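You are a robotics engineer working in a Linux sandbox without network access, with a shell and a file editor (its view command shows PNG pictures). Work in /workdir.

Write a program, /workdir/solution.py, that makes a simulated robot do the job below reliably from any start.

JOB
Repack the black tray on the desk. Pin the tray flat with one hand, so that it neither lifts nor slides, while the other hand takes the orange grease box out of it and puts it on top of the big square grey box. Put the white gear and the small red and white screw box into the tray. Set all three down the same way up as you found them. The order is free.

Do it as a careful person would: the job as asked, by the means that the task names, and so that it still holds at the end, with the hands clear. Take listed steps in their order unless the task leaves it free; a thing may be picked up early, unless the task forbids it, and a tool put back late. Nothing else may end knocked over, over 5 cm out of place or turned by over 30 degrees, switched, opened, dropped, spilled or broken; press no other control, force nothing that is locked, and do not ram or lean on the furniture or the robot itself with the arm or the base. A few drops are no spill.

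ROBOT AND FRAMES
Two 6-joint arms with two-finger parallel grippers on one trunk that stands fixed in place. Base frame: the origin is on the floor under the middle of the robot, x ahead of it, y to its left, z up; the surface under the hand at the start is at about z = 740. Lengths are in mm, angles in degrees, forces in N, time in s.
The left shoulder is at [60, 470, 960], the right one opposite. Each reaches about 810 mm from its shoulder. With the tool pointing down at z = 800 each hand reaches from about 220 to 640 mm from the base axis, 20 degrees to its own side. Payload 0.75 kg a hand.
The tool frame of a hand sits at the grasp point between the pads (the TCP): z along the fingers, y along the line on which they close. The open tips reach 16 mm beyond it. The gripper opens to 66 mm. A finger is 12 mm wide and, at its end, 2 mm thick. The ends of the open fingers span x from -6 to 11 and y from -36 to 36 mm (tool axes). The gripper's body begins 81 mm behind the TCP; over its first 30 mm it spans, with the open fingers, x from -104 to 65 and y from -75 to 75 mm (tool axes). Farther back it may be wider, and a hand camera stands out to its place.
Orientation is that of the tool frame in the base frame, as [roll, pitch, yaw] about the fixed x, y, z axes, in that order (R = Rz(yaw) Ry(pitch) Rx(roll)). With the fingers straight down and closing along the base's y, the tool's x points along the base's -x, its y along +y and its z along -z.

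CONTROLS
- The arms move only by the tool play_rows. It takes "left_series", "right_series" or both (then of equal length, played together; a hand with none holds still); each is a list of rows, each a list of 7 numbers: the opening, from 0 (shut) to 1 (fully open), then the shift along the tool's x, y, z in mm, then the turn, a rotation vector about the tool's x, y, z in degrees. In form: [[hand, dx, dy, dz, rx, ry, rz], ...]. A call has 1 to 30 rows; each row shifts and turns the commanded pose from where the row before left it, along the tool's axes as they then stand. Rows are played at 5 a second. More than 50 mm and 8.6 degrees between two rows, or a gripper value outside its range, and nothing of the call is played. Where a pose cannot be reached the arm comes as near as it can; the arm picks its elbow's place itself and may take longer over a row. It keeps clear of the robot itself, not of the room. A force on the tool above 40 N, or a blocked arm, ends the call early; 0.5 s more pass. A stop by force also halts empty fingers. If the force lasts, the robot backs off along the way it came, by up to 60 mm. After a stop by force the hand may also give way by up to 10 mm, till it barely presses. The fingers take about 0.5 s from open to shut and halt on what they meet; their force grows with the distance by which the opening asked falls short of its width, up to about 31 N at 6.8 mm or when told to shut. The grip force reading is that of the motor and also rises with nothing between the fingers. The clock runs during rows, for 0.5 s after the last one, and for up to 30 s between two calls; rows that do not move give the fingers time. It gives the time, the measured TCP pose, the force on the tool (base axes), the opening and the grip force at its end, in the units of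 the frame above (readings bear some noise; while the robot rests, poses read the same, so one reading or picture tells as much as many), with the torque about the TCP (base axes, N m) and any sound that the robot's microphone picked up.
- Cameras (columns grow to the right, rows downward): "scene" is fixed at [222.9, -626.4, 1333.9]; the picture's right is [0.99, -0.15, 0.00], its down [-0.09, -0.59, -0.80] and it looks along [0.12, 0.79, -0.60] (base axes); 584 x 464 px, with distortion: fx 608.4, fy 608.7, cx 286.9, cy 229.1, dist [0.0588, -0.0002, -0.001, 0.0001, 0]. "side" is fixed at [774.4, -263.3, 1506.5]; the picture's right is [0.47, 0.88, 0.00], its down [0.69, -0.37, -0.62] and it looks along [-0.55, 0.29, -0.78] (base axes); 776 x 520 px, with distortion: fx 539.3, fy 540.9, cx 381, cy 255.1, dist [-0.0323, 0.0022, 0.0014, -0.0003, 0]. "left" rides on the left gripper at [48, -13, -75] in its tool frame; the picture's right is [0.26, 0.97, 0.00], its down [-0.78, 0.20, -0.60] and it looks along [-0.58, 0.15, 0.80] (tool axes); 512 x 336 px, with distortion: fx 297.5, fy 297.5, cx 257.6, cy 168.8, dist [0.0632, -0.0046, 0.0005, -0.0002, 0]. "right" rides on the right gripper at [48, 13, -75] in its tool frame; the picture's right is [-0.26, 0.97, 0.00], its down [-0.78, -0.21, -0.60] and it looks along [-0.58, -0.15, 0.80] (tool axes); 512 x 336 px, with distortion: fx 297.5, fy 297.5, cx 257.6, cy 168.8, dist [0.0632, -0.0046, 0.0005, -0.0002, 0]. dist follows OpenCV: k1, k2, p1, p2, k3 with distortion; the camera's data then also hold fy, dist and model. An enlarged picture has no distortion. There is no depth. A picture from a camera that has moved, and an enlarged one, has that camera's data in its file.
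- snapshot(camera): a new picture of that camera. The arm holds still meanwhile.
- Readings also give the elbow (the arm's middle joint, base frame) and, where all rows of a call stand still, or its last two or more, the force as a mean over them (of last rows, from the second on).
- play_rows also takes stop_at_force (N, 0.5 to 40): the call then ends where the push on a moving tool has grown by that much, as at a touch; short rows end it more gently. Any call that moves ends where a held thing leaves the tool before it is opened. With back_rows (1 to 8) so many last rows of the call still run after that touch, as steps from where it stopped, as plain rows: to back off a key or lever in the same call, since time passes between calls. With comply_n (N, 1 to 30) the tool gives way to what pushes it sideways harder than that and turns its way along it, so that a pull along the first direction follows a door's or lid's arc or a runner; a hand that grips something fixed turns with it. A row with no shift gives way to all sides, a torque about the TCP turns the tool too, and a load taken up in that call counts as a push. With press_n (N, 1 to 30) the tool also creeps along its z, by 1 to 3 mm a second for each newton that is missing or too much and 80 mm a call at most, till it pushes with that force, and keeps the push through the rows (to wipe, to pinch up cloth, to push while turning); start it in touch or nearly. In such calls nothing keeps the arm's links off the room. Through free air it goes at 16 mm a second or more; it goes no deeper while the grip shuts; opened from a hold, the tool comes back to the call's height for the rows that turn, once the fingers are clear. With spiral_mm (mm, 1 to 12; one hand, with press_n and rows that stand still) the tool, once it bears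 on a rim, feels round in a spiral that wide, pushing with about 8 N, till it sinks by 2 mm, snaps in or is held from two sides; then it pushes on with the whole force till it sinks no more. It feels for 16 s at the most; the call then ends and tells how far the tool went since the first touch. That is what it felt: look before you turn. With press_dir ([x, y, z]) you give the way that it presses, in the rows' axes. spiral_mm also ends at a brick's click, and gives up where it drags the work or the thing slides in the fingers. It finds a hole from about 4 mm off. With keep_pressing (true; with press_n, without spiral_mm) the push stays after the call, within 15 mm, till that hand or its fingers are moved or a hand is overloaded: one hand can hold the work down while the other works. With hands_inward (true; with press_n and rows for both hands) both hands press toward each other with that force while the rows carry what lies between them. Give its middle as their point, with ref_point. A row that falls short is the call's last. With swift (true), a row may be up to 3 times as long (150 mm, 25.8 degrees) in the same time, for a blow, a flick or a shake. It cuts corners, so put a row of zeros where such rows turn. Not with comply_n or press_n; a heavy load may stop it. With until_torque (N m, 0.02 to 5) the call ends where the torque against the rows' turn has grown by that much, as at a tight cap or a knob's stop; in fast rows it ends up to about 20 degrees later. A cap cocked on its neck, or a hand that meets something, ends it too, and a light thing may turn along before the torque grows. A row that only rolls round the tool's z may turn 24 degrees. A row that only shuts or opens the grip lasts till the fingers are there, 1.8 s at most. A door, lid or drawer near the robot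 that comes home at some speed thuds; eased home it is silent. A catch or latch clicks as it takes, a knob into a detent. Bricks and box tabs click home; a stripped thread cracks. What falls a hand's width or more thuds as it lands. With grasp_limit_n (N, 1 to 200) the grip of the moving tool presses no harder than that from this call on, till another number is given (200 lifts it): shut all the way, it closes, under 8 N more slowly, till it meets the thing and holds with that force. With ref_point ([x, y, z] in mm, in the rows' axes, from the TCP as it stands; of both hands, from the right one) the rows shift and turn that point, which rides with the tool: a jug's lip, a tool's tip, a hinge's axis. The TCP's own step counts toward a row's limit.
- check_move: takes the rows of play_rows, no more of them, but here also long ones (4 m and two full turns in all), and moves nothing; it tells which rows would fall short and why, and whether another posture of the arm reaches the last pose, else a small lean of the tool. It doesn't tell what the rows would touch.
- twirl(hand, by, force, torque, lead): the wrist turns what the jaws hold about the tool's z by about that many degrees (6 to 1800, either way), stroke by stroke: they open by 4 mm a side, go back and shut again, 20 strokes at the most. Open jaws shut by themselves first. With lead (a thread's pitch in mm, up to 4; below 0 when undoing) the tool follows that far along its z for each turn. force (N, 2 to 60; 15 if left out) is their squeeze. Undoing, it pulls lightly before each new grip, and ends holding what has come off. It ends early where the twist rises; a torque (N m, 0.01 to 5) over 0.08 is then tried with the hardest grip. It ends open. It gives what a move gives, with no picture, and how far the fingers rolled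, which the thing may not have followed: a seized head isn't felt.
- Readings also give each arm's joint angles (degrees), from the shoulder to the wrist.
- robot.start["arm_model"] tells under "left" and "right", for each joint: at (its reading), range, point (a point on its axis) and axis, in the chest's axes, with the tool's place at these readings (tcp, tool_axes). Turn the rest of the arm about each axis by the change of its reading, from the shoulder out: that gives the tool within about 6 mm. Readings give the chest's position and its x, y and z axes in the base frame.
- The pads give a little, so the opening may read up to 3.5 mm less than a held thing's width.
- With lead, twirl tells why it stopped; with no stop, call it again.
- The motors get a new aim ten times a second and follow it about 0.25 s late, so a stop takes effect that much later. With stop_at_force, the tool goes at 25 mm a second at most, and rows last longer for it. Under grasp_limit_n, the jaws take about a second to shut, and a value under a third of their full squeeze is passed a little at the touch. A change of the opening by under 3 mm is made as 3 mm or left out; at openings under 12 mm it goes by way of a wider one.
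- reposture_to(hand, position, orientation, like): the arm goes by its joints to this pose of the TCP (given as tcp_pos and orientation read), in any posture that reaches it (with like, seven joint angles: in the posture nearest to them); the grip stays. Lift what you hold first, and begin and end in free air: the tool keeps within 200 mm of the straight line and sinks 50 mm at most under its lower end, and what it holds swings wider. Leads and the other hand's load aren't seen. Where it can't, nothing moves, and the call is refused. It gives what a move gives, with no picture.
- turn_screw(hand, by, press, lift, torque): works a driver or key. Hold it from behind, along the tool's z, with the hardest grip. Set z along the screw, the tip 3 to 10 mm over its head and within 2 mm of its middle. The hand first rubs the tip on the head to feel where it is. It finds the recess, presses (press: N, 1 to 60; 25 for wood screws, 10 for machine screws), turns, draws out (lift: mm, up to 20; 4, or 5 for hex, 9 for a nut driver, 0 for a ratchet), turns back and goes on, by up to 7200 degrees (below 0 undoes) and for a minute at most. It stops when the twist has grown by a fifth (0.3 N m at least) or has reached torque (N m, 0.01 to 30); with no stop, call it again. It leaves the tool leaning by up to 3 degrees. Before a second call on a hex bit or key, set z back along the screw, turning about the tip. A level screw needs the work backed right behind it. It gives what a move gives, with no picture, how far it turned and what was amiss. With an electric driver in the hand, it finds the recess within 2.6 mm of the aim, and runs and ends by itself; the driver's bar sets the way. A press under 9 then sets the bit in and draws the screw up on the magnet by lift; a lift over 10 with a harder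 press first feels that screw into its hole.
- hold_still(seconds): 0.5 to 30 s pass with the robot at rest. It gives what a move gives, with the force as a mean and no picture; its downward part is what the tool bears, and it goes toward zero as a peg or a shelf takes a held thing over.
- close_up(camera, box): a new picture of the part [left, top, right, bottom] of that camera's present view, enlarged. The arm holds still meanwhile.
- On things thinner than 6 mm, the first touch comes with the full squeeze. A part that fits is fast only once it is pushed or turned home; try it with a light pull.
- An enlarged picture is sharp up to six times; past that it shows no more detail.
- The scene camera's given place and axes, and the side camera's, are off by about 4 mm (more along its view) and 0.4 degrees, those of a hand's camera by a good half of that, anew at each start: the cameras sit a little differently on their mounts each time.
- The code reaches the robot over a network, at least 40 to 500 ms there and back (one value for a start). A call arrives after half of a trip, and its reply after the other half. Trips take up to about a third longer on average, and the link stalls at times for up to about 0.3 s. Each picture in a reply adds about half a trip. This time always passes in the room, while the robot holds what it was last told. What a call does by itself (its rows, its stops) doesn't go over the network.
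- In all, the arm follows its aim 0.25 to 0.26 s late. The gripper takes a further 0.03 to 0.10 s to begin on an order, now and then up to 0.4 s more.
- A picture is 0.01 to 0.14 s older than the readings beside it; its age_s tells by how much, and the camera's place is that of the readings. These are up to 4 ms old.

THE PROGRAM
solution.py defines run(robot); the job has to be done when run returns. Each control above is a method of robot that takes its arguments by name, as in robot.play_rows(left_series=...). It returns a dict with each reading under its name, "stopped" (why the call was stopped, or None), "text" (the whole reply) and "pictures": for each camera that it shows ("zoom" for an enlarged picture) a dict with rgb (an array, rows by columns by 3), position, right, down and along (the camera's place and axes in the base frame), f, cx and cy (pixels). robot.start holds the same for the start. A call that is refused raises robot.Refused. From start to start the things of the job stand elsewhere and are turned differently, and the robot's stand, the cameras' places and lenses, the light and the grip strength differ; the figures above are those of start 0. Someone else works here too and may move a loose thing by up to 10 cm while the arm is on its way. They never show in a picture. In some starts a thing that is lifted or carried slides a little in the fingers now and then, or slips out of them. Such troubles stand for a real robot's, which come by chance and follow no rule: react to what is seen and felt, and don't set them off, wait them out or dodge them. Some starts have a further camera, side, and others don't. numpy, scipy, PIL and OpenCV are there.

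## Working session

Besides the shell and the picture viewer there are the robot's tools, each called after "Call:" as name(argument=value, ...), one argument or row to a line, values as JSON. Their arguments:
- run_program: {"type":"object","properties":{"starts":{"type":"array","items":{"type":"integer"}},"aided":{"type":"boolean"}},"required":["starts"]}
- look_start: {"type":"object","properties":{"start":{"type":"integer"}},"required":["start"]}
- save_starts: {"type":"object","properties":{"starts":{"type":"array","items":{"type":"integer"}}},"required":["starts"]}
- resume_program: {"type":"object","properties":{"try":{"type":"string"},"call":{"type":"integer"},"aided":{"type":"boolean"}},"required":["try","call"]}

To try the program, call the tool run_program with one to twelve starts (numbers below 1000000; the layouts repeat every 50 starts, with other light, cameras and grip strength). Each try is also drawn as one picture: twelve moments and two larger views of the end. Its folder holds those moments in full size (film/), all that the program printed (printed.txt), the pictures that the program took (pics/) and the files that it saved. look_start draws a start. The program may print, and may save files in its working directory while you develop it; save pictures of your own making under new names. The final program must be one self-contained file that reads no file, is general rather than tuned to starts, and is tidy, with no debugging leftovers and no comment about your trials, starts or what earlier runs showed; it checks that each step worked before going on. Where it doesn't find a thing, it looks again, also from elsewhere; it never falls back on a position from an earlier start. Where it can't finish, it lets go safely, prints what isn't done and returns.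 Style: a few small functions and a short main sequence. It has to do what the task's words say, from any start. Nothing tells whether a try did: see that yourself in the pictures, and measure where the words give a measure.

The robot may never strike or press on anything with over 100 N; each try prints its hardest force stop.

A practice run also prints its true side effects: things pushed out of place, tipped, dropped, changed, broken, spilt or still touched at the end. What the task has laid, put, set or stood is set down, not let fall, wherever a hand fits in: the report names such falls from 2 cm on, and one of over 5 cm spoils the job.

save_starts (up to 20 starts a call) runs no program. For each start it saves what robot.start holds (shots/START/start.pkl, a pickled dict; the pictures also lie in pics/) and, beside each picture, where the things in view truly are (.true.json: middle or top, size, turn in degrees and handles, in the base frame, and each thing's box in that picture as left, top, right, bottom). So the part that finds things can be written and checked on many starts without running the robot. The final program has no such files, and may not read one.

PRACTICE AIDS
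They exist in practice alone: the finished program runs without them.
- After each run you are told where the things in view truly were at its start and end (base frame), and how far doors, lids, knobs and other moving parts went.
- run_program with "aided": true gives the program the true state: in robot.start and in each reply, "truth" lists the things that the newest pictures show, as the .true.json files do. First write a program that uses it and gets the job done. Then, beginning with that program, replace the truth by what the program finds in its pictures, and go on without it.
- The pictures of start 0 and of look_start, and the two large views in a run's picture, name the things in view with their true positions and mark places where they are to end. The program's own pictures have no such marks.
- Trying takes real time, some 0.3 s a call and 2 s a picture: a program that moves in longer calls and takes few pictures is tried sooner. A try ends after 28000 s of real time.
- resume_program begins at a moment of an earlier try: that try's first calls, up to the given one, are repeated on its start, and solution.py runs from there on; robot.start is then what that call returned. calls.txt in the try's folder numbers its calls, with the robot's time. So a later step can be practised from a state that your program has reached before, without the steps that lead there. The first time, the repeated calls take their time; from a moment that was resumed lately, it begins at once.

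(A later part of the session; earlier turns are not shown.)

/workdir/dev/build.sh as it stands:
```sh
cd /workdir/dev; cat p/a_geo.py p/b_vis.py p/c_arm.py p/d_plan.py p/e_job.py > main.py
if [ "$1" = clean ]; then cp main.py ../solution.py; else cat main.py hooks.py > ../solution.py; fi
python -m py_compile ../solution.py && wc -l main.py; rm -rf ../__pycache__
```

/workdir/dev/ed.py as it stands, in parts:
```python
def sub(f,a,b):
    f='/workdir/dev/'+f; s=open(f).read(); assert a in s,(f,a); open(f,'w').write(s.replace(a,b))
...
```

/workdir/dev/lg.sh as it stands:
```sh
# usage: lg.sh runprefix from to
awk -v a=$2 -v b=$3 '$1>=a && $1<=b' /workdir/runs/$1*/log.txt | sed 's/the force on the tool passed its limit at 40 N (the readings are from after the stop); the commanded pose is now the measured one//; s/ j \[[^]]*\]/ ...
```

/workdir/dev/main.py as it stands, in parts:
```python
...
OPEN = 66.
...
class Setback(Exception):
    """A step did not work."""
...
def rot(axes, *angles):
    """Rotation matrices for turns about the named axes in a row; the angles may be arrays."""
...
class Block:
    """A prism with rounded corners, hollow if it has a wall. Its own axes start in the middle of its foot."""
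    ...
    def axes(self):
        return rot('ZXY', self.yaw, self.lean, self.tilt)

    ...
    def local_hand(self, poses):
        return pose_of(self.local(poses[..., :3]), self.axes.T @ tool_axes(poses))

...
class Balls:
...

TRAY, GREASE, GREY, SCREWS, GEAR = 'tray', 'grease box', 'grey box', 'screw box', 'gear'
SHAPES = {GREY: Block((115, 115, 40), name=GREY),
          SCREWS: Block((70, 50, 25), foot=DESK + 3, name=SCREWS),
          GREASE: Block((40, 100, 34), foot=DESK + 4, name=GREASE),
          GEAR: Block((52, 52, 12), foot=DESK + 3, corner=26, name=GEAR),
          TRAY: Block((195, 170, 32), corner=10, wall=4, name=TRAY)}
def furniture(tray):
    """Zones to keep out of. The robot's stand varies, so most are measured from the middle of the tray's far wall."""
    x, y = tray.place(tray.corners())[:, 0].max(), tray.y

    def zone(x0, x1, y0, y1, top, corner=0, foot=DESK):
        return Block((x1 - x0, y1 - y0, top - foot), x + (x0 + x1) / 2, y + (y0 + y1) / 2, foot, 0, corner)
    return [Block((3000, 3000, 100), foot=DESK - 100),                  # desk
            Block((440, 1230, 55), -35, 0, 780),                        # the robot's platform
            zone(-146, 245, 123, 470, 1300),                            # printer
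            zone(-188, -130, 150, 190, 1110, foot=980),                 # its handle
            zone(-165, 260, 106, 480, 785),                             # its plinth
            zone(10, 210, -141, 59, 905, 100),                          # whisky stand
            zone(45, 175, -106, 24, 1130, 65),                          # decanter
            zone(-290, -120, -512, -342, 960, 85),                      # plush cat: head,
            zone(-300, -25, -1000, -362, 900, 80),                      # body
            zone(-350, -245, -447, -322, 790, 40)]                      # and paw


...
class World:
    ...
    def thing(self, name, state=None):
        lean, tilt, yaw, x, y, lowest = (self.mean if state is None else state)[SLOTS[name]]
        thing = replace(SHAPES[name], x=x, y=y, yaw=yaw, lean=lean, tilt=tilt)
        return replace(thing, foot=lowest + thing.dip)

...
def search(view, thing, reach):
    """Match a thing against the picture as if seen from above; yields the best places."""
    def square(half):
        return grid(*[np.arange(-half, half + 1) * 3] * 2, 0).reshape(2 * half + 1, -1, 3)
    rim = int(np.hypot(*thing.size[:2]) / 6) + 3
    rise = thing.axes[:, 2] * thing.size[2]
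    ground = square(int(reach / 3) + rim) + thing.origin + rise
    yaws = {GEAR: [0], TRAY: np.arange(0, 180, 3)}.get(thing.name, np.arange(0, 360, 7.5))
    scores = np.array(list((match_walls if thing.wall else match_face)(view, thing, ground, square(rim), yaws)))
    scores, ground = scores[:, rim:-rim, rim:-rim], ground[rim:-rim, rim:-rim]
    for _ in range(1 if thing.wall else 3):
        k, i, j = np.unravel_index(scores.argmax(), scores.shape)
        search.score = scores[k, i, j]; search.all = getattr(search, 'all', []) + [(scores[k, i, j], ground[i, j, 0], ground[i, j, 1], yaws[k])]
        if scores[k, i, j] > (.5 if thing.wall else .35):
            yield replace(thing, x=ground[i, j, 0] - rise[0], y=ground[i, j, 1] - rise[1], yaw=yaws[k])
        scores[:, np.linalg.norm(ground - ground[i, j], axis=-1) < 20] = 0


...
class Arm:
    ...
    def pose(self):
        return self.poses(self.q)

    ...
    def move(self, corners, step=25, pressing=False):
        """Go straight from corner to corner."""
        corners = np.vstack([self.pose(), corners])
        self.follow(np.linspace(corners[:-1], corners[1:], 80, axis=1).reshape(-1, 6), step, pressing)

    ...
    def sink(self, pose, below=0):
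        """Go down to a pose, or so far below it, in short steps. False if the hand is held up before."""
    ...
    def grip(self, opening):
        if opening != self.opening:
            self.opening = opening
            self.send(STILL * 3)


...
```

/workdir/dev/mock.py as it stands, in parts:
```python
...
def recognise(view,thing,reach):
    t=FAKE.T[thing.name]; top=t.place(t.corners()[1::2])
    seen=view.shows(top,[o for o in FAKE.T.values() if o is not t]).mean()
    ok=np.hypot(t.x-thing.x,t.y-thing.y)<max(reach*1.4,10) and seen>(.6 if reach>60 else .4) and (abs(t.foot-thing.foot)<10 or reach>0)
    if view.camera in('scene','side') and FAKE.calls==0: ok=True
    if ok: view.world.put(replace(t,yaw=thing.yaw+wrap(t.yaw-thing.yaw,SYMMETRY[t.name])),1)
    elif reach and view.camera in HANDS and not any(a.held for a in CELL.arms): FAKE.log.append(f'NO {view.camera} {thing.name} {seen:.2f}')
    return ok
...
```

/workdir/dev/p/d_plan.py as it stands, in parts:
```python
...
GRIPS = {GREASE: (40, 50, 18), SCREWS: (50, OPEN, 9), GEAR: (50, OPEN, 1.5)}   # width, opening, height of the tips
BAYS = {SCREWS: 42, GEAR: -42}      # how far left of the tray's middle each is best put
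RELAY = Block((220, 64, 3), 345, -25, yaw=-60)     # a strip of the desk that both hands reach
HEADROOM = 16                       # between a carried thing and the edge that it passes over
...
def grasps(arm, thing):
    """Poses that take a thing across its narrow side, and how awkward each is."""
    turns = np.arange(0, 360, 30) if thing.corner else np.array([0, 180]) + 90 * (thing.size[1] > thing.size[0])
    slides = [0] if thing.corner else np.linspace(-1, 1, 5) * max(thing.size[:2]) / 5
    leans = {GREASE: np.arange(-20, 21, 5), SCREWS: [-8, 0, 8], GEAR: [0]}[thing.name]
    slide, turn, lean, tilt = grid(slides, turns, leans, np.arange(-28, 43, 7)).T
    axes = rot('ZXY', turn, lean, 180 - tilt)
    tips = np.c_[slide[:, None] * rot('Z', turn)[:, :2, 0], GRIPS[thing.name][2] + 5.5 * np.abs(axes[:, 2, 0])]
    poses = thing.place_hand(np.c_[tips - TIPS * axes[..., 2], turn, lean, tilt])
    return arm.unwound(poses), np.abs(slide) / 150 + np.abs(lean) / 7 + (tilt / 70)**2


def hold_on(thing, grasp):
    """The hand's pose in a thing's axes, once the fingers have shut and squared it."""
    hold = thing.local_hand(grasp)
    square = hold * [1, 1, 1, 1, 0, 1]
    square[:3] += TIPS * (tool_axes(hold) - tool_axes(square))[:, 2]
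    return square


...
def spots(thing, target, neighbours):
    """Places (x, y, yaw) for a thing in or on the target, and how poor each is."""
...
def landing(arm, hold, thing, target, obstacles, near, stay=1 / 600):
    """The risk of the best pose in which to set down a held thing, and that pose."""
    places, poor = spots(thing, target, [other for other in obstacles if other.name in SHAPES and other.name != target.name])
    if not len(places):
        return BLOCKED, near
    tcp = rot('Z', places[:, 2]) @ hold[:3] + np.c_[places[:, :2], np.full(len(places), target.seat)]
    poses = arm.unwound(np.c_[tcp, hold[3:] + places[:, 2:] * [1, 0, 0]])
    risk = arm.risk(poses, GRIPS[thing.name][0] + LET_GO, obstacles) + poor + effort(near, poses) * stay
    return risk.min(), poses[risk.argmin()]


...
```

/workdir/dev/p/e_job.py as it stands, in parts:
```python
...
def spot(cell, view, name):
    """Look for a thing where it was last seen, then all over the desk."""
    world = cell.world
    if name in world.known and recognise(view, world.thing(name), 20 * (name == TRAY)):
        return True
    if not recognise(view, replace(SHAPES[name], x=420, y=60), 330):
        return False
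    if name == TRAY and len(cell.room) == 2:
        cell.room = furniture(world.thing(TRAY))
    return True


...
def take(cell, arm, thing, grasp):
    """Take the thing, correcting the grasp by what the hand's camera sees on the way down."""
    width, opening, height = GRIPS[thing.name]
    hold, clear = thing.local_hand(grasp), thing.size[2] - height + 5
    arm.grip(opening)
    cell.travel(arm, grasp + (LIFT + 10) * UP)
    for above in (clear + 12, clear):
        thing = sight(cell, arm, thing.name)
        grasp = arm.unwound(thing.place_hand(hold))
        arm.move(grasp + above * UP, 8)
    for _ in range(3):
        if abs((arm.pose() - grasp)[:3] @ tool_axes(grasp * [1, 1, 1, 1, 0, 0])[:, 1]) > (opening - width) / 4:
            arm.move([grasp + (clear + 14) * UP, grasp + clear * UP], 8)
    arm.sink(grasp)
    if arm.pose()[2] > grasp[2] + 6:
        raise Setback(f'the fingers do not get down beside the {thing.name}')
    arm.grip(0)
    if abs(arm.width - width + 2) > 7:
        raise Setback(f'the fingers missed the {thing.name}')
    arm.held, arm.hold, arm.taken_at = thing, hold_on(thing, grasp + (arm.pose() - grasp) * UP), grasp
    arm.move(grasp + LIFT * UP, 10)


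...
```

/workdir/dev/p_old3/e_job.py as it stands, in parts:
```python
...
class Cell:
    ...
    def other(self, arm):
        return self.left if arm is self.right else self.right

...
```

```bash
cd /workdir/dev; python summ.py 021; sh lg.sh 021_start177 10 60 190 | grep -v TRAY | head -70; cat mock.out | cut -c1-260 | head -50
```

```text
021_start150 ['189', '406'] h0/0 dz-2 p0/0 h1/0 dz-3 p1/0 t1/0 s1/0 u3/0 | NO 3:sc-grea 4:sc-gear 5:sc-tray 14:le-grea 18:sc-grea 27:ri-tray 32:le-grey 49:sc-scre 51:sc-grea 54:sc-tray 55:sc-tray 64:sc-scre 66:sc-grea 69:sc-tray 70:sc-tray 79:sc-scre 81:sc-grea 84:sc-tray 85:sc-tray 96:sc-scre 98:sc-grea 100:sc-gear 101:sc-tray 102:sc-tray
   20 PRINT the grease box is not under the left hand
   129 PRINT the fingers missed the gear
   145 STOPPED stopped in row 1 (left hand): the force on the tool passed its limit at 40 N 
   160 PRINT the fingers missed the gear
021_start155 ['226', '408'] h0/0 dz-5 p0/0 h1/0 dz-0 p1/0 t1/0 s1/0 u1/0 | NO 7:le-tray 24:le-grey 30:sc-grey 40:sc-grey 55:sc-grey 77:sc-grey
   26 STOPPED stopped in row 9 (left hand): the held thing left the tool
   91 STOPPED stopped in row 8 (right hand): the held thing left the tool
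   110 STOPPED stopped in row 8 (right hand): the held thing left the tool
   149 STOPPED stopped in row 9 (left hand): the held thing left the tool
021_start159 ['178', '347'] h0/0 dz0 p1/0 h1/0 dz-1 p1/0 t1/0 s1/0 u6/0 | NO 11:le-grea 15:sc-grea 19:si-grea 23:le-grea 25:sc-grea 28:le-grea 30:sc-grea 33:ri-grea 44:le-grey 47:ri-grey
   20 PRINT the grease box is not under the left hand
021_start163 ['93', '182'] h0/0 dz-3 p0/0 t1/0 s1/0 u2/0 | NO 
021_start168 ['159', '288'] h0/0 dz-4 p1/0 h3/0 dz5 p3/0 t4/0 s4/0 u4/0 | NO 11:le-grea 15:sc-grea 22:ri-grea
   19 PRINT the grease box is not under the left hand
   85 STOPPED stopped in row 9 (left hand): the held thing left the tool
021_start175 ['145', '257'] h0/0 dz-2 p1/0 t1/0 s1/0 u3/-1 | NO 51:sc-gear
   101 PRINT the fingers missed the gear
   117 PRINT the fingers missed the gear
021_start177 ['147', '331'] h0/0 dz-7 p0/0 h2/0 dz-5 p1/0 t2/0 s2/0 u4/0 | NO 25:le-grey
   23 PRINT the fingers do not get down beside the grease box
021_start182 ['143', '284'] h0/0 dz-4 p0/0 t1/0 s1/0 u2/0 | NO 5:sc-tray 6:si-tray 7:sc-tray 8:si-tray 36:sc-scre 38:sc-grea 40:sc-gear 41:sc-tray 42:sc-tray 44:si-scre 46:si-grea 49:si-tray 50:si-tray 51:le-grey 62:sc-scre 64:sc-grea 67:sc-tray 68:sc-tray 70:si-scre 72:si-grea 73:si-tray 74:si-tray 75:le-grey
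   108 STOPPED stopped in row 3 (left hand): the held thing left the tool
021_start184 ['114', '200'] h0/0 dz-2 p0/0 t0/0 s0/0 u2/0 | NO 14:le-grey 27:ri-grey
021_start197 ['144', '307'] h0/0 dz0 p0/0 h2/0 dz9 p1/0 t1/0 s1/0 u2/0 | NO 11:le-grea 21:ri-tray 44:ri-grey
   19 PRINT the grease box is not under the left hand
   118 PRINT no way to move the gear
 10    35   move r [401 33 825 1 50 0] off [-3.0 -1.2 -0.8 -0.9 -0.3 -1.0] F [3 3 4] w 0.0  e85
 11    37   move r [401 33 805 1 50 0] off [1.2 0.9 1.4 0.6 0.1 0.6] F [-12 -12 5] w 0.0  e83
 12    38   move r [401 33 790 1 50 0] off [0.8 0.5 1.3 0.6 0.3 0.8] F [-5 -5 6] w 0.0  e84
 14    41 press {'right_mean force': [1.64, 1.4, 5.29], 'right_still pressing with': 8}
 15    44 press {'right_mean force': [0.1, 0.94, 12.66], 'right_still pressing with': 8}
 15    44 press_down [400.9 30.5 773.3 1.3 52.2 1.4] F [3 3 12]
 17    46 grip l 50 -> 49.9 force 0.1
 18    52   move l [518 95 832 90 -20 0] off [1.9 -0.9 -8.0 -0.5 0.6 0.5] F [-16 14 3] w 49.9  e61
 19    52 see#10 left grease box 0 OK (0.00 0 1.00 3 0.10) at [521 95 744 0] err [-1.1 -2.7 0.1 -0.5]
 20    55   move l [515 95 810 90 -20 0] off [-2.3 1.2 -5.0 -0.2 0.3 0.7] F [18 -17 -6] w 49.9  e65
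 21    55 see#11 left grease box 0 OK (0.00 0 1.00 1 0.11) at [520 96 744 1] err [-1.7 -2.5 0.1 -0.3]
 22    57   move l [515 95 798 91 -20 0] off [0.8 -1.1 4.2 0.0 -0.0 -0.3] F [0 -1 6] w 49.9  e65
 23    59   move l [515 95 793 91 -20 0] off [2.7 -2.5 8.2 0.2 -0.8 -0.6] F [6 -6 13] w 49.9 P e66
 23    59 PRINT the fingers do not get down beside the grease box
 24    60 grip l 59.9 -> 59.3 force 0.1
 25    64   move l [518 93 860 91 -21 -1] off [-0.7 -0.7 -3.4 0.1 0.3 -0.0] F [-1 0 -9] w 59.7  e63
 26    70   move l [240 300 1020 -50 0 0] off [-2.0 1.6 4.3 0.3 0.5 1.3] F [8 -9 5] w 59.7  e119
 27    72 grip l 66.0 -> 65.9 force 0.1
 28    75   move r [415 52 844 1 52 1] off [-7.6 -6.4 -25.7 -0.2 -2.6 -1.7] F [-1 -1 -9] w 0.0  e79
 29    77   move r [415 52 844 1 52 1] off [-0.2 -0.1 0.5 -0.1 0.1 0.2] F [2 2 -8] w 0.0  e79
 30    82   move r [140 -240 1020 60 0 0] off [-1.0 -3.0 2.8 0.1 -0.4 1.8] F [4 12 3] w 0.0  e120
 31    85 grip r 66.0 -> 65.5 force 0.1
 32    85 see#12 scene grey box 0 OK (0.00 0 0.79 0 0.07) (0.00 1 0.80 0 0.07) at [265 130 741 266] err [-1.0 -0.9 0.5 -0.2]
 32    85 see#13 scene screw box 0 OK (0.00 0 1.00 0 0.10) at [283 -46 742 161] err [-1.5 -0.5 -0.5 -0.4]
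 32    85 see#14 scene grease box 0 OK (0.00 0 0.81 0 0.07) (0.00 1 1.00 0 0.04) at [520 92 744 1] err [-1.9 -2.2 0.1 -0.1]
 32    85 see#15 scene gear 0 OK (0.00 0 0.83 0 0.09) (0.00 1 0.81 0 0.09) at [279 -144 743 -1] err [-2.8 0.8 0.2 4.1]
 32    85 see#16 scene tray 20 OK (0.63 0 0.82 0 0.00) at [459 106 740 1] err [0.8 1.9 -0.1 0.0]
 32    85 grip l 66.0 -> 65.9 force 0.1
 33    89   move l [239 173 940 -80 0 -10] off [0.7 -2.2 -4.0 -0.1 -0.2 -0.6] F [-6 11 -0] w 65.9  e103
 34    89 see#17 left grey box 130 OK (0.74 0 0.82 0 0.08) (0.74 1 0.91 0 0.08) at [265 131 740 266] err [-1.3 0.4 0.4 -0.5]
 34    89 see#18 left screw box 45 OK (0.87 0 1.00 1 0.11) at [283 -46 742 161] err [-2.0 0.1 -0.8 -0.4]
 35    93   move l [240 300 1020 -50 0 0] off [-1.2 2.1 2.5 0.2 -0.2 0.6] F [9 -10 1] w 65.9  e119
 35    93 grip r 66.0 -> 65.5 force 0.1
 36    97   move r [436 -12 905 60 0 20] off [-2.1 -1.1 -11.0 0.2 0.4 -1.4] F [-14 -16 -1] w 65.5  e65
 37    97 see#19 right grease box 130 OK (0.74 0 0.98 0 0.09) at [519 92 744 1] err [-3.0 -2.0 0.1 -0.2]
 37    97 see#20 right tray 45 OK (0.55 0 0.94 1 0.00) at [458 106 740 1] err [0.4 2.1 -0.3 -0.1]
 37    97 plan_pinned 5.1 pin [407 40 779 -101 42 -31] grasp [514 93 778 -89 20 -0] land [264 130 815 -139 0 0]
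 38   106 grip r 0 -> 0.0 force 23.3
 40   115   move r [407 40 824 -101 42 -31] off [0.3 -1.2 -1.0 0.6 0.5 0.6] F [0 1 4] w 0.0  e86
 41   117   move r [407 40 804 -101 42 -31] off [-0.4 0.6 0.8 -0.2 -0.2 -0.1] F [-7 -13 8] w 0.0  e86
 42   119   move r [407 40 789 -101 42 -31] off [0.0 0.9 0.3 -0.0 -0.2 -0.2] F [-8 -13 8] w 0.0  e86
 44   122 press {'right_mean force': [-0.22, 0.12, 5.47], 'right_still pressing with': 8}
 45   124 press {'right_mean force': [0.7, 1.09, 12.63], 'right_still pressing with': 8}
 45   124 press_down [407.0 39.6 774.2 -103.1 42.7 -34.3] F [-0 -1 14]
 47   126 grip l 50 -> 49.9 force 0.1
 49   135   move l [514 93 833 -89 20 -0] off [0.9 -2.2 -10.5 -0.1 -0.9 -1.0] F [-15 12 3] w 49.9  e62
 50   135 see#21 left grease box 0 OK (0.00 0 1.00 4 0.08) at [519 93 745 1] err [-3.2 -1.1 0.6 -0.3]
 51   137   move l [513 93 811 -89 20 -0] off [-0.9 1.5 -3.8 -0.5 -0.1 -0.6] F [19 -18 -5] w 49.9  e66
 52   137 see#22 left grease box 0 OK (0.00 0 1.00 1 0.10) at [519 93 745 1] err [-3.4 -1.0 0.5 -0.4]
 53   140   move l [513 93 799 -89 20 -0] off [-0.8 0.7 0.8 -0.1 0.2 0.1] F [-2 3 5] w 49.9  e67
 54   142   move l [513 93 790 -89 20 -0] off [1.8 -2.1 3.6 -0.1 0.3 0.2] F [-10 12 4] w 49.9 P e65
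 55   143   move l [513 93 785 -89 20 -0] off [1.2 -1.0 2.1 0.2 0.3 0.4] F [2 -3 5] w 49.9 P e66
 56   145   move l [513 93 778 -89 20 -0] off [1.2 -0.9 2.2 0.4 0.3 0.4] F [3 -3 6] w 49.9 P e66
 57   146   move l [513 93 778 -89 20 -0] off [-0.2 -0.7 1.4 -0.0 0.0 0.1] F [-4 5 4] w 49.9 P e66
 58   148 grip l 0 -> 42.9 force 32.9
 59   151   move l [513 93 823 -89 20 -0] off [0.9 -0.9 -1.4 0.3 -0.2 0.2] F [-0 0 -9] w 41.7  e65
 0 ok  | l 7.5 [-0 -15 28]>16 pin[-79 -26 159 -49 -41] | l 1.6 [-38 0 28]>15 | r 1.0 [94 0 0]>120 | l 2.3 [-30 0 28]>-60 | 184s 86c 23p cpu9 e50 69 room2:6(l#29@477 92 851 -17 -8 28)
 1 ok  | l 5.2 [-0 -5 21]>-6 pin[-80 -96 19 49 41] | l 1.7 [-108 0 14]>15 | l 2.6 [-48 0 28]>-60 | 146s 67c 18p cpu6 e55 59 
 2 ok  | l 4.0 [0 0 14]>-33 pin[-86 -88 20 0 60] | l 1.4 [-114 0 21]>30 | l 1.9 [-60 -0 21]>-60 | 144s 67c 19p cpu7 e57 73 
 3 ok  | l 4.8 [0 -5 14]>-1 pin[-75 -97 202 -42 -31] | l 1.2 [-5 0 14]>30 | l 2.7 [-77 0 28]>-60 | 150s 68c 18p cpu8 e61 73 
 4 ok  | l 4.1 [-0 0 14]>79 pin[-84 -92 56 -26 56] | l 1.4 [-87 -0 14]>30 | l 2.2 [-61 0 28]>-60 | 150s 68c 18p cpu7 e57 57 
 5 BAD | l 7.1 [-0 -10 35]>22 pin[-79 -5 159 -49 -41] !no clear way for the left hand | l 7.1 [-0 -10 35]>22 pin[-79 -5 159 -49 -41] !no clear way for the left hand | l 7.1 [-0 -10 35]>22 pin[-79 -5 159 -49 -41] !no clear way for the left hand | 191s 88c 15p c
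 6 ok  | l 4.8 [0 -5 14]>-39 pin[-75 -97 202 -42 -31] | l 2.6 [-4 0 -7]>-90 | l 2.7 [-50 0 35]>-45 | 153s 69c 19p cpu8 e54 73 
 7 ok  | l 4.5 [0 0 14]>-42 pin[-82 -92 -102 42 -31] | l 1.4 [-72 0 21]>30 | r 1.3 [65 0 -7]>90 | l 1.8 [-60 0 7]>-75 | 189s 88c 24p cpu8 e56 60 
 8 ok  | l 4.0 [0 0 14]>14 pin[-84 -92 40 0 60] | l 1.5 [-112 0 21]>30 | r 1.1 [191 0 14]>120 | l 1.6 [-30 0 14]>-60 | 190s 86c 23p cpu8 e57 73 
 9 ok  | l 6.0 [0 -15 21]>10 pin[-83 -85 46 -26 56] | r 0.6 [29 0 -7]>-60 | l 1.4 [-60 -0 21]>0 | r 1.1 [54 0 0]>90 | l 2.6 [-0 0 35]>-45 | 218s 105c 28p cpu8 e53 69 
10 ok  | l 4.3 [0 0 14]>75 pin[-83 -85 46 -26 56] | l 1.6 [-1 0 -7]>-90 | l 2.0 [-59 0 21]>-60 | 149s 68c 19p cpu16 e54 73 room3:4(l#39@316 216 850 18 0 14)
11 ok  | l 4.1 [0 0 14]>-19 pin[-83 -85 30 0 60] | l 1.8 [-57 0 14]>30 | r 1.1 [82 0 0]>30 | l 1.9 [-30 0 14]>-60 | 184s 86c 23p cpu9 e57 69 
12 ok  | l 4.8 [-0 -5 21]>58 pin[-84 -92 40 0 60] | l 1.6 [-102 0 21]>30 | r 1.1 [119 0 -7]>150 | l 1.9 [-60 0 21]>-75 | 183s 86c 23p cpu8 e55 59 
13 ok  | l 4.9 [-181 -15 -14]>-174 pin[-41 -82 -21 50 0] | l 1.8 [-105 0 14]>29 | l 2.4 [-69 -0 28]>-46 | 149s 67c 18p cpu7 e55 38 room2:4(l#24@547 183 778 -181 -15 -14)
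14 ok  | l 4.8 [0 0 14]>41 pin[-76 -99 29 49 41] | l 1.5 [-127 0 21]>30 | r 1.6 [26 0 -21]>-30 | l 1.7 [60 0 -14]>120 | 193s 87c 24p cpu9 e57 66 
15 ok  | l 4.0 [0 0 14]>41 pin[-84 -92 56 -26 56] | l 2.0 [-48 0 7]>30 | r 1.1 [72 0 0]>90 | l 1.9 [-30 0 14]>-60 | 180s 85c 23p cpu8 e57 69 
16 ok  | l 4.9 [0 -5 14]>23 pin[-75 -97 202 -42 -31] | l 2.6 [27 -8 14]>30 | l 2.7 [-114 0 28]>-45 | 152s 68c 18p cpu7 e55 73 
17 ok  | l 4.7 [-0 -5 21]>-0 pin[-83 -85 30 0 60] | r 0.8 [5 0 -7]>-60 | l 1.2 [-60 0 21]>30 | l 1.9 [-55 0 21]>-60 | 174s 85c 23p cpu7 e55 59 
18 ok  | l 5.8 [0 0 42]>-86 pin[63 -95 -40 50 0] | l 1.6 [-24 0 28]>15 | r 1.2 [58 0 0]>90 | l 3.6 [-60 0 21]>-60 | 184s 85c 24p cpu8 e51 52 
19 ok  | l 4.1 [0 0 14]>-11 pin[-84 -92 56 -26 56] | l 1.6 [-8 0 14]>30 | r 1.2 [42 0 -7]>60 | l 1.9 [-30 0 14]>-60 | 181s 85c 23p cpu9 e57 58 
20 ok  | l 4.7 [0 0 14]>-30 pin[-84 -92 24 26 56] | l 1.4 [-37 0 -7]>-90 | l 2.4 [-85 0 28]>-60 | 143s 67c 18p cpu8 e59 70 
21 ok  | l 4.3 [0 0 14]>62 pin[-83 -78 14 26 56] | l 1.1 [14 0 -14]>-90 | l 2.4 [100 -0 -28]>135 NO left grey box 0.33 | 160s 71c 20p cpu9 e62 70 
22 ok  | l 4.2 [0 0 14]>52 pin[-83 -85 46 -26 56] | l 1.7 [-56 0 7]>30 | r 1.2 [82 0 -7]>120 | l 1.9 [-30 -0 14]>-60 | 185s 86c 23p cpu9 e57 64 
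23 ok  | l 4.5 [0 0 14]>-37 pin[-83 -78 14 26 56] | l 1.4 [-7 0 7]>30 | r 1.1 [189 0 14]>120 | l 1.9 [-30 0 14]>-60 | 189s 85c 24p cpu9 e57 73 
24 ok  | l 4.0 [0 0 14]>-73 pin[-83 -85 14 26 56] | l 1.2 [-2 0 -7]>-90 | l 2.4 [98 0 -28]>135 | 157s 70c 18p cpu8 e58 70 
25 ok  | l 5.3 [0 0 42]>44 pin[63 -95 -40 50 0] | l 1.6 [-66 0 21]>15 | r 1.0 [55 0 7]>90 | l 3.7 [-60 0 21]>-60 | 181s 86c 23p cpu8 e51 52 
26 ok  NO left grease box 0.33 | l 4.3 [0 0 14]>73 pin[-86 -88 4 26 56] | l 1.4 [-99 0 21]>30 | r 1.3 [46 0 -21]>-90 | l 1.5 [-30 0 14]>-60 | 193s 87c 23p cpu13 e57 73 
27 ok  | l 5.5 [91 -20 7]>41 pin[-61 -72 -41 42 -31] | l 1.5 [-19 0 7]>16 | r 1.1 [55 0 0]>90 | l 2.2 [-120 0 14]>-59 | 184s 86c 23p cpu9 e59 63 
28 ok  | l 4.1 [-3 -0 7]>-48 pin[-89 -83 -3 23 46] | l 1.6 [-8 0 7]>27 | r 1.1 [63 0 0]>90 | l 1.9 [60 0 -14]>117 | 188s 86c 23p cpu10 e56 69 
29 ok  | l 4.1 [0 0 14]>92 pin[-83 -85 14 26 56] | l 1.2 [26 0 -14]>-90 | l 2.3 [-76 0 28]>-60 | 148s 68c 18p cpu8 e56 70 
30 ok  | l 3.7 [-3 0 14]>-18 pin[-88 -88 37 0 60] | l 2.2 [-203 -0 -7]>-138 | l 2.1 [-71 0 28]>-48 | 140s 66c 18p cpu7 e51 75 
31 ok  | l 4.4 [-0 0 14]>6 pin[-82 -92 10 23 46] | l 1.1 [5 0 -14]>-90 | l 2.3 [-51 0 28]>-60 | 140s 67c 18p cpu7 e54 68 
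32 ok  | l 6.3 [0 -15 28]>56 pin[-75 -90 22 42 31] | l 1.4 [-85 -0 21]>15 | r 1.1 [60 0 0]>90 | l 2.3 [-30 0 28]>-60 | 186s 86c 23p cpu7 e54 69 
33 ok  | l 2.3 [-91 0 7]>-118 pin[-48 -71 53 26 56] | l 1.5 [-121 0 21]>14 | r 1.0 [69 0 0]>90 | l 2.1 [-30 0 28]>-46 | 181s 86c 23p cpu8 e65 58 
34 ok  | l 5.4 [0 0 42]>28 pin[63 -95 -40 50 0] | l 2.0 [-73 0 28]>15 | r 2.3 [53 0 7]>90 | r 5.8 [90 0 28]>75 | 176s 85c 23p cpu7 e57 41 
35 ok  | l 3.8 [0 0 14]>42 pin[-83 -85 46 -26 56] | r 1.2 [178 0 7]>120 | l 1.2 [-60 0 21]>30 | l 2.7 [-58 0 35]>-45 | 183s 86c 23p cpu8 e54 73 
36 ok  | l 5.0 [-0 -5 21]>16 pin[-80 -96 19 49 41] | l 1.4 [-11 0 21]>30 | l 2.5 [-61 0 35]>-45 | 143s 66c 18p cpu7 e55 59 
37 ok  | l 5.4 [0 -5 21]>-6 pin[-75 -97 22 42 31] | r 0.8 [185 0 7]>120 | l 2.3 [-60 0 21]>15 | r 1.3 [49 0 -7]>-90 | l 3.5 [90 0 -14]>120 | 238s 106c 28p cpu12 e51 59 
38 ok  | l 5.1 [0 0 14]>-44 pin[-80 -96 -40 60 0] | l 2.1 [-68 0 -7]>-90 | l 2.2 [-50 0 28]>-60 | 148s 68c 18p cpu8 e55 70 
39 ok  | l 4.6 [-184 -15 -7]>-198 pin[-69 -73 -106 42 -31] | r 0.8 [35 0 -14]>-60 | l 1.3 [-60 0 14]>26 | r 1.5 [34 0 -21]>-30 | l 1.9 [90 0 -14]>116 | 241s 108c 28p cpu10 e68 60 
40 ok  | l 4.7 [-0 -5 21]>68 pin[-84 -92 40 0 60] | l 1.6 [-79 0 21]>30 | r 1.1 [74 0 -7]>90 | l 1.9 [-60 0 21]>-75 | 184s 85c 23p cpu7 e55 59 
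41 ok  | l 5.3 [-0 -5 21]>-68 pin[-80 -96 19 49 41] | l 1.3 [-96 0 21]>30 | r 1.1 [54 0 0]>90 | l 1.9 [-60 0 21]>-75 | 189s 87c 23p cpu7 e55 59 
42 ok  | l 4.8 [0 0 14]>-45 pin[-76 -99 29 49 41] | l 1.6 [-97 0 14]>30 | r 1.2 [57 0 -14]>-90 | l 2.3 [-60 0 7]>-75 | 189s 87c 23p cpu8 e56 73 
43 ok  | l 3.9 [0 0 14]>15 pin[-83 -85 30 0 60] | r 2.0 [113 0 14]>120 | l 1.2 [-60 0 21]>30 | l 1.7 [-53 0 21]>-60 | 182s 86c 23p cpu8 e57 73 
44 ok  | l 4.1 [3 0 14]>-18 pin[-80 -92 3 23 46] | l 1.2 [34 0 -14]>-87 | l 2.6 [-60 0 35]>-42 | 146s 67c 18p cpu7 e58 73 
45 ok  | l 4.6 [0 0 14]>38 pin[-79 -26 159 -49 -41] | l 2.5 [32 0 -14]>-90 | l 2.4 [-57 0 28]>-45 | 145s 67c 18p cpu7 e46 59 
46 ok  | l 3.8 [0 0 14]>34 pin[-84 -92 56 -26 56] | r 2.5 [97 8 14]>120 | l 1.2 [-60 0 21]>30 | l 2.7 [-60 0 35]>-45 | 177s 86c 24p cpu8 e55 73 
47 ok  | l 8.6 [-89 20 7]>-121 pin[-66 -72 -19 50 0] | l 1.8 [-98 0 28]>16 | r 1.1 [75 0 7]>120 | l 5.5 [-60 0 14]>-74 | 181s 86c 23p cpu5 e43 57 
48 ok  | l 4.8 [0 -5 14]>-2 pin[-75 -97 202 -42 -31] | l 1.2 [-57 0 21]>30 | l 2.2 [-70 0 28]>-60 | 153s 69c 18p cpu6 e58 73 
49 ok  | l 3.9 [0 0 14]>-37 pin[-84 -92 40 0 60] | l 2.3 [-91 0 7]>30 | l 2.8 [-74 0 35]>-45 | 146s 67c 18p cpu6 e57 73 
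```

```bash
cd /workdir/dev; rm -rf p_old5; cp -r p p_old5; cat ed.py; cat exp_fr.py | head -40; python - <<'E'
from ed import *
sub(A,"""TRAY, GREASE, GREY, SCREWS, GEAR = 'tray', 'grease box', 'grey box', 'screw box', 'gear'
""","""TRAY, GREASE, GREY, SCREWS, GEAR = 'tray', 'grease box', 'grey box', 'screw box', 'gear'
STEP = 'edge of the mat'
""")
sub(A,"""            zone(-146, 245, 123, 470, 1300), ""","""            Block((500, 24, 0), x - 150, y - 98, name=STEP),
            zone(-146, 245, 123, 470, 1300), """)
sub(D,"""    places, poor = spots(thing, target, [other for other in obstacles if other.name in SHAPES and other.name != target.name])""",
"""    places, poor = spots(thing, target, [other for other in obstacles if other.name in {*SHAPES, STEP} - {target.name}])""")
sub(D,"RELAY = Block((220, 64, 3), 345, -25, yaw=-60)     #","RELAY = Block((260, 64, 3), 345, -25, yaw=-60)     #")
sub(D,"""    tips = np.c_[slide[:, None] * rot('Z', turn)[:, :2, 0], GRIPS[thing.name][2] + 5.5 * np.abs(axes[:, 2, 0])]""",
"""    sine = np.sin(np.radians(tilt))
    tips = np.c_[(slide + 4 * sine)[:, None] * rot('Z', turn)[:, :2, 0], GRIPS[thing.name][2] + 5.5 * np.abs(sine)]""")
sub(B,"for _ in range(1 if thing.wall else 3):","for _ in range(1 if thing.wall else 5):")
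sub(J,'''    """Look for a thing where it was last seen, then all over the desk."""
    world = cell.world
    if name in world.known and recognise(view, world.thing(name), 20 * (name == TRAY)):''','''    """Look for a thing where it was last seen, then round about, then all over the desk."""
    world = cell.world
    if name in world.known and any(recognise(view, world.thing(name), reach) for reach in (20 * (name == TRAY), 110)):''')
sub(J,"""    hold, clear = thing.local_hand(grasp), thing.size[2] - height + 5
    arm.grip(opening)
""","""    hold = thing.local_hand(grasp)
    opening, clear = min(opening + .4 * abs(hold[4]), OPEN), thing.size[2] - height + 5 + .45 * abs(hold[4])
    arm.grip(opening)
""")
sub(J,"""    arm.sink(grasp)
    if arm.pose()[2] > grasp[2] + 6:
        raise Setback(f'the fingers do not get down beside the {thing.name}')
""","""    arm.sink(grasp, 6 * (thing.name == GEAR))       # the gear is so flat that the tips feel for the desk
    if arm.pose()[2] > grasp[2] + 6:
        raise Setback(f'the fingers do not get down beside the {thing.name}')
    arm.move(arm.pose())
""")
E
sh build.sh; export OMP_NUM_THREADS=1 OPENBLAS_NUM_THREADS=1; timeout 560 python mock.py > mock.out; grep -c ' ok ' mock.out; grep -v ' ok ' mock.out | cut -c1-300; grep '!' mock.out | cut -c1-300;  awk '{print}' mock.out | grep -E '\| r ' | sed 's/pin\[[^]]*\]//' | cut -c1-170
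```

```text
def sub(f,a,b):
    f='/workdir/dev/'+f; s=open(f).read(); assert a in s,(f,a); open(f,'w').write(s.replace(a,b))
def between(f,a,b,new):
    f='/workdir/dev/'+f; s=open(f).read(); i=s.index(a); j=s.index(b,i) if b else len(s); open(f,'w').write(s[:i]+new+s[j:])
A,B,C,D,J='p/a_geo.py','p/b_vis.py','p/c_arm.py','p/d_plan.py','p/e_job.py'

def run(robot):
    cell = Cell(robot); arm = cell.left
    draw_back(cell)
    near, far = np.array([480., 50, 880, 0, 0, 28]), np.array([545., -5, 880, 0, 0, 28])
    arm.move(near)
    print('elbow', arm.joints(near)[2], arm.joints(far)[2])
    def plain(path, step):
        last = path[0]; out = [arm.q + arm.slack]
        for q in path[1:]:
            arm.slack = np.clip(arm.slack + 8 * (q - last), -DEAD_BAND, DEAD_BAND); out.append(q + arm.slack); last = q
        return np.array(out)[np.linspace(0, len(out) - 1, step).astype(int)]
    def stag(path, size, k, nmove, hold):
        last = path[0]; out = [arm.q + arm.slack]
        for i, q in enumerate(path[1:], 2):
            if np.abs(q - last)[1:3].max() > size or i == len(path):
                lifted = np.r_[q[0], np.minimum(last, q)[1:3], (last + q)[3:] / 2]
                for start, end, sign in (last, lifted, -1), (lifted, q, 1):
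                    s = np.clip(8 * (end - start), -DEAD_BAND, DEAD_BAND)
                    s[1:3] = np.where(np.abs(end - start)[1:3] > .01, 1, k) * sign * DEAD_BAND[1:3]
                    arm.slack = s
                    pre = s.copy(); pre[1:3] = k * sign * DEAD_BAND[1:3]
                    out += list(np.linspace(start + pre, end + s, nmove + 1)) + [end + s] * hold
                last = q
        return np.array(out)
    def old(path):
        a = list(arm.lead(path)); return np.array([x for x, _ in a])
    S = {'plain5': lambda p: plain(p, 5), 'plain30': lambda p: plain(p, 30), 'plain90': lambda p: plain(p, 90),
         'zero': lambda p: stag(p, 2.5, 0, 2, 1), 'same1': lambda p: stag(p, 2.5, 1, 2, 1), 'same.6': lambda p: stag(p, 2.5, .6, 2, 1),
         'samefast': lambda p: stag(p, 4, 1, 2, 0), 'samefast1': lambda p: stag(p, 2.5, 1, 1, 0)}
    for name, f in S.items():
        res = []
        for goal in [far, near] * 2:
            for tries in range(4):
                aims = f(arm.joints(np.linspace(arm.pose(), goal, 100)))
                rows = np.hstack(steps(*arm.forward(aims)[:2])).tolist() + STILL
                try:
                    for k in range(0, len(rows), 30):
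                        r = robot.play_rows(left_series=[[1, *x] for x in rows[k:k + 30]]); arm.note(r)
                        if r['stopped']:
1136 main.py
48
17 BAD | l 5.1 [0 -5 21]>0 pin[-83 -92 30 0 60] !no way to move the screw box !no way to move the screw box !no way to move the screw box | 86s 39c 12p cpu4 e55 59 
43 BAD | l 4.2 [0 0 14]>15 pin[-83 -85 30 0 60] !no way to move the screw box !no way to move the screw box !no way to move the screw box | 89s 40c 12p cpu6 e56 73 
17 BAD | l 5.1 [0 -5 21]>0 pin[-83 -92 30 0 60] !no way to move the screw box !no way to move the screw box !no way to move the screw box | 86s 39c 12p cpu4 e55 59 
43 BAD | l 4.2 [0 0 14]>15 pin[-83 -85 30 0 60] !no way to move the screw box !no way to move the screw box !no way to move the screw box | 89s 40c 12p cpu6 e56 73 
 0 ok  | l 7.9 [-0 -20 21]>16  | l 1.7 [-38 0 28]>15 | r 2.8 [94 0 7]>105 | l 3.0 [-105 0 28]>-45 | 192s 93c 23p cpu7 e52 64 
 3 ok  | l 4.9 [-0 -5 14]>-1  | l 1.4 [-5 0 14]>30 | r 1.2 [73 0 0]>90 | l 2.4 [-60 0 7]>-75 | 193s 93c 23p cpu7 e54 72 
 5 ok  | l 7.6 [-0 -10 35]>22  | r 3.3 [36 0 7]>120 | l 1.6 [-60 0 21]>-0 | r 2.8 [71 0 7]>90 | l 3.5 [60 0 -21]>120 | 233s 111c 28p cpu21 e50 61 room3:1(l#29@505 106 859
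 6 ok  | l 4.9 [-0 -5 14]>-39  | r 2.1 [-4 0 -7]>-60 | l 1.4 [-60 0 14]>30 | r 1.1 [70 0 0]>90 | l 2.2 [-60 0 14]>-75 | 245s 114c 29p cpu8 e63 72 
 7 ok  | l 4.6 [0 0 14]>-42  | l 1.3 [-72 0 21]>30 | r 1.3 [65 0 -7]>90 | l 1.9 [-60 0 14]>-60 | 200s 94c 24p cpu7 e56 63 
 8 ok  | l 4.2 [0 0 14]>14  | l 1.9 [-112 0 21]>30 | r 1.3 [191 0 14]>120 | l 1.9 [-60 0 7]>-60 | 194s 92c 23p cpu8 e54 73 
 9 ok  | l 6.4 [-0 -15 28]>10  | r 4.0 [29 0 -21]>-60 | l 2.1 [-60 0 -7]>-165 | r 2.8 [54 -0 7]>90 | l 3.3 [30 0 21]>-60 | 233s 111c 28p cpu8 e50 68 room2:3(l#2@321 15 75
11 ok  | l 4.2 [0 0 14]>-19  | l 1.8 [-57 0 14]>30 | r 1.3 [82 0 -7]>120 | l 2.4 [-60 0 7]>-75 | 189s 92c 23p cpu7 e54 67 
12 ok  | l 4.6 [0 0 21]>58  | l 1.6 [-102 0 21]>30 | r 1.4 [59 0 0]>90 | l 2.1 [-90 0 21]>-60 | 189s 92c 23p cpu7 e52 59 
14 ok  | l 5.0 [0 0 14]>41  | l 1.5 [-127 0 21]>30 | r 1.8 [26 0 -21]>-30 | l 1.9 [-60 0 7]>-60 | 195s 93c 24p cpu7 e54 68 
15 ok  | l 4.1 [0 0 14]>41  | l 2.0 [-48 0 7]>30 | r 1.2 [72 0 -7]>90 | l 2.4 [-60 0 7]>-75 | 187s 91c 23p cpu6 e54 63 
16 ok  | l 5.0 [-0 -5 14]>23  | l 2.8 [27 -8 14]>30 | r 1.2 [36 0 0]>60 | l 2.5 [-60 0 7]>-75 | 201s 94c 23p cpu9 e54 72 
18 ok  | l 5.6 [0 0 42]>49  | l 1.7 [-24 0 28]>15 | r 3.7 [58 0 -7]>90 | l 3.2 [-60 0 28]>-45 | 194s 92c 24p cpu9 e53 52 
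19 ok  | l 4.4 [0 0 14]>-11  | l 1.8 [-8 0 14]>30 | r 1.4 [42 0 -7]>60 | l 2.4 [-60 0 7]>-75 | 187s 92c 23p cpu10 e54 61 
22 ok  | l 4.4 [0 0 14]>52  | l 1.7 [-56 0 7]>30 | r 1.4 [82 0 -7]>120 | l 2.4 [-60 0 7]>-75 | 186s 91c 23p cpu7 e54 67 
23 ok  | l 4.5 [0 0 14]>-37  | l 1.7 [-7 0 14]>30 | r 1.3 [189 0 14]>120 | l 2.4 [-60 0 7]>-75 | 193s 92c 24p cpu7 e54 73 
25 ok  | l 5.5 [0 0 42]>44  | l 1.7 [-66 0 21]>-0 | r 3.5 [55 0 7]>90 | l 4.2 [-60 0 35]>-30 | 193s 93c 23p cpu6 e55 52 
26 ok  NO left grease box 0.33 | l 4.3 [0 0 14]>73  | l 1.4 [-99 0 14]>30 | r 1.5 [46 0 -14]>-90 | l 2.4 [-60 0 7]>-75 | 200s 94c 23p cpu7 e54 73 
27 ok  | l 5.6 [91 -20 7]>41  | l 1.7 [-19 0 7]>16 | r 1.4 [55 0 -7]>90 | l 2.6 [-90 0 28]>-29 | 190s 93c 23p cpu9 e59 63 
28 ok  | l 4.3 [-3 -0 7]>-48  | l 1.7 [-8 0 7]>27 | r 1.2 [63 0 -7]>90 | l 2.5 [-90 0 7]>-108 | 191s 91c 23p cpu14 e52 63 
32 ok  | l 5.6 [0 0 42]>56  | l 1.6 [-85 0 28]>15 | r 2.9 [60 0 0]>90 | l 3.0 [-60 0 21]>-60 | 193s 92c 23p cpu7 e50 52 
33 ok  | l 2.5 [-91 0 7]>-118  | l 1.7 [-121 0 21]>14 | r 1.6 [69 0 0]>90 | l 2.5 [-90 0 28]>-31 | 190s 92c 23p cpu7 e60 58 
34 ok  | l 5.6 [0 0 42]>28  | l 2.0 [-73 0 28]>15 | r 3.7 [53 0 0]>90 | l 4.5 [-90 0 28]>-45 l:gear fall 1 | 196s 93c 24p cpu7 e48 52 
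35 ok  | l 4.1 [0 0 14]>42  | r 1.6 [178 0 7]>120 | l 1.3 [-60 0 21]>30 | r 1.1 [62 0 0]>90 | l 2.1 [-60 0 7]>-60 | 230s 111c 28p cpu10 e54 72 
36 ok  | l 5.2 [0 -5 21]>16  | l 1.6 [-11 0 21]>30 | r 1.2 [89 0 0]>120 | l 2.2 [-90 0 21]>-60 | 190s 92c 23p cpu8 e55 59 
37 ok  | l 5.5 [0 -5 21]>-6  | r 1.1 [5 0 0]>-60 | l 1.8 [-60 0 21]>15 | r 1.4 [49 0 -7]>90 | l 3.1 [-60 0 21]>-90 | 230s 111c 28p cpu9 e54 59 
39 ok  | l 4.7 [-184 -15 -7]>-198  | r 1.1 [35 0 -14]>-60 | l 1.3 [-60 0 14]>26 | r 1.6 [34 0 -21]>-30 | l 2.1 [-60 0 7]>-79 | 227s 111c 28p cpu9 e54 60 
40 ok  | l 4.7 [0 0 21]>68  | l 1.6 [-79 0 21]>30 | r 1.2 [74 0 -7]>90 | l 2.1 [-90 0 21]>-60 | 190s 91c 23p cpu12 e52 59 
41 ok  | l 5.4 [0 0 28]>22  | l 1.5 [-96 0 21]>30 | r 1.2 [54 0 0]>90 | l 2.1 [-90 0 21]>-60 | 195s 92c 23p cpu11 e57 59 
42 ok  | l 5.0 [0 0 14]>-45  | l 1.5 [-97 0 14]>30 | r 1.3 [57 0 -7]>90 | l 2.4 [-60 0 14]>-75 | 192s 93c 23p cpu11 e56 63 
44 ok  | l 4.2 [3 0 14]>-18  | l 1.5 [34 0 -14]>-87 | r 1.0 [60 0 0]>90 | l 2.2 [-90 0 7]>-117 | 192s 92c 23p cpu13 e58 69 
46 ok  | l 4.0 [0 0 14]>34  | r 2.8 [97 8 14]>120 | l 1.3 [-60 0 21]>30 | r 1.1 [60 0 0]>90 | l 1.9 [-60 0 7]>-60 | 226s 111c 28p cpu10 e54 72 
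47 ok  | l 8.8 [-89 20 7]>-121  | l 1.9 [-98 0 28]>16 | r 3.7 [75 0 7]>105 | l 3.0 [-45 0 28]>-44 | 196s 95c 23p cpu7 e42 57 
49 ok  | l 4.0 [0 0 14]>-37  | l 2.4 [-91 0 7]>30 | r 1.1 [46 0 0]>90 | l 2.4 [-60 0 7]>-75 | 190s 92c 23p cpu10 e54 72 
```

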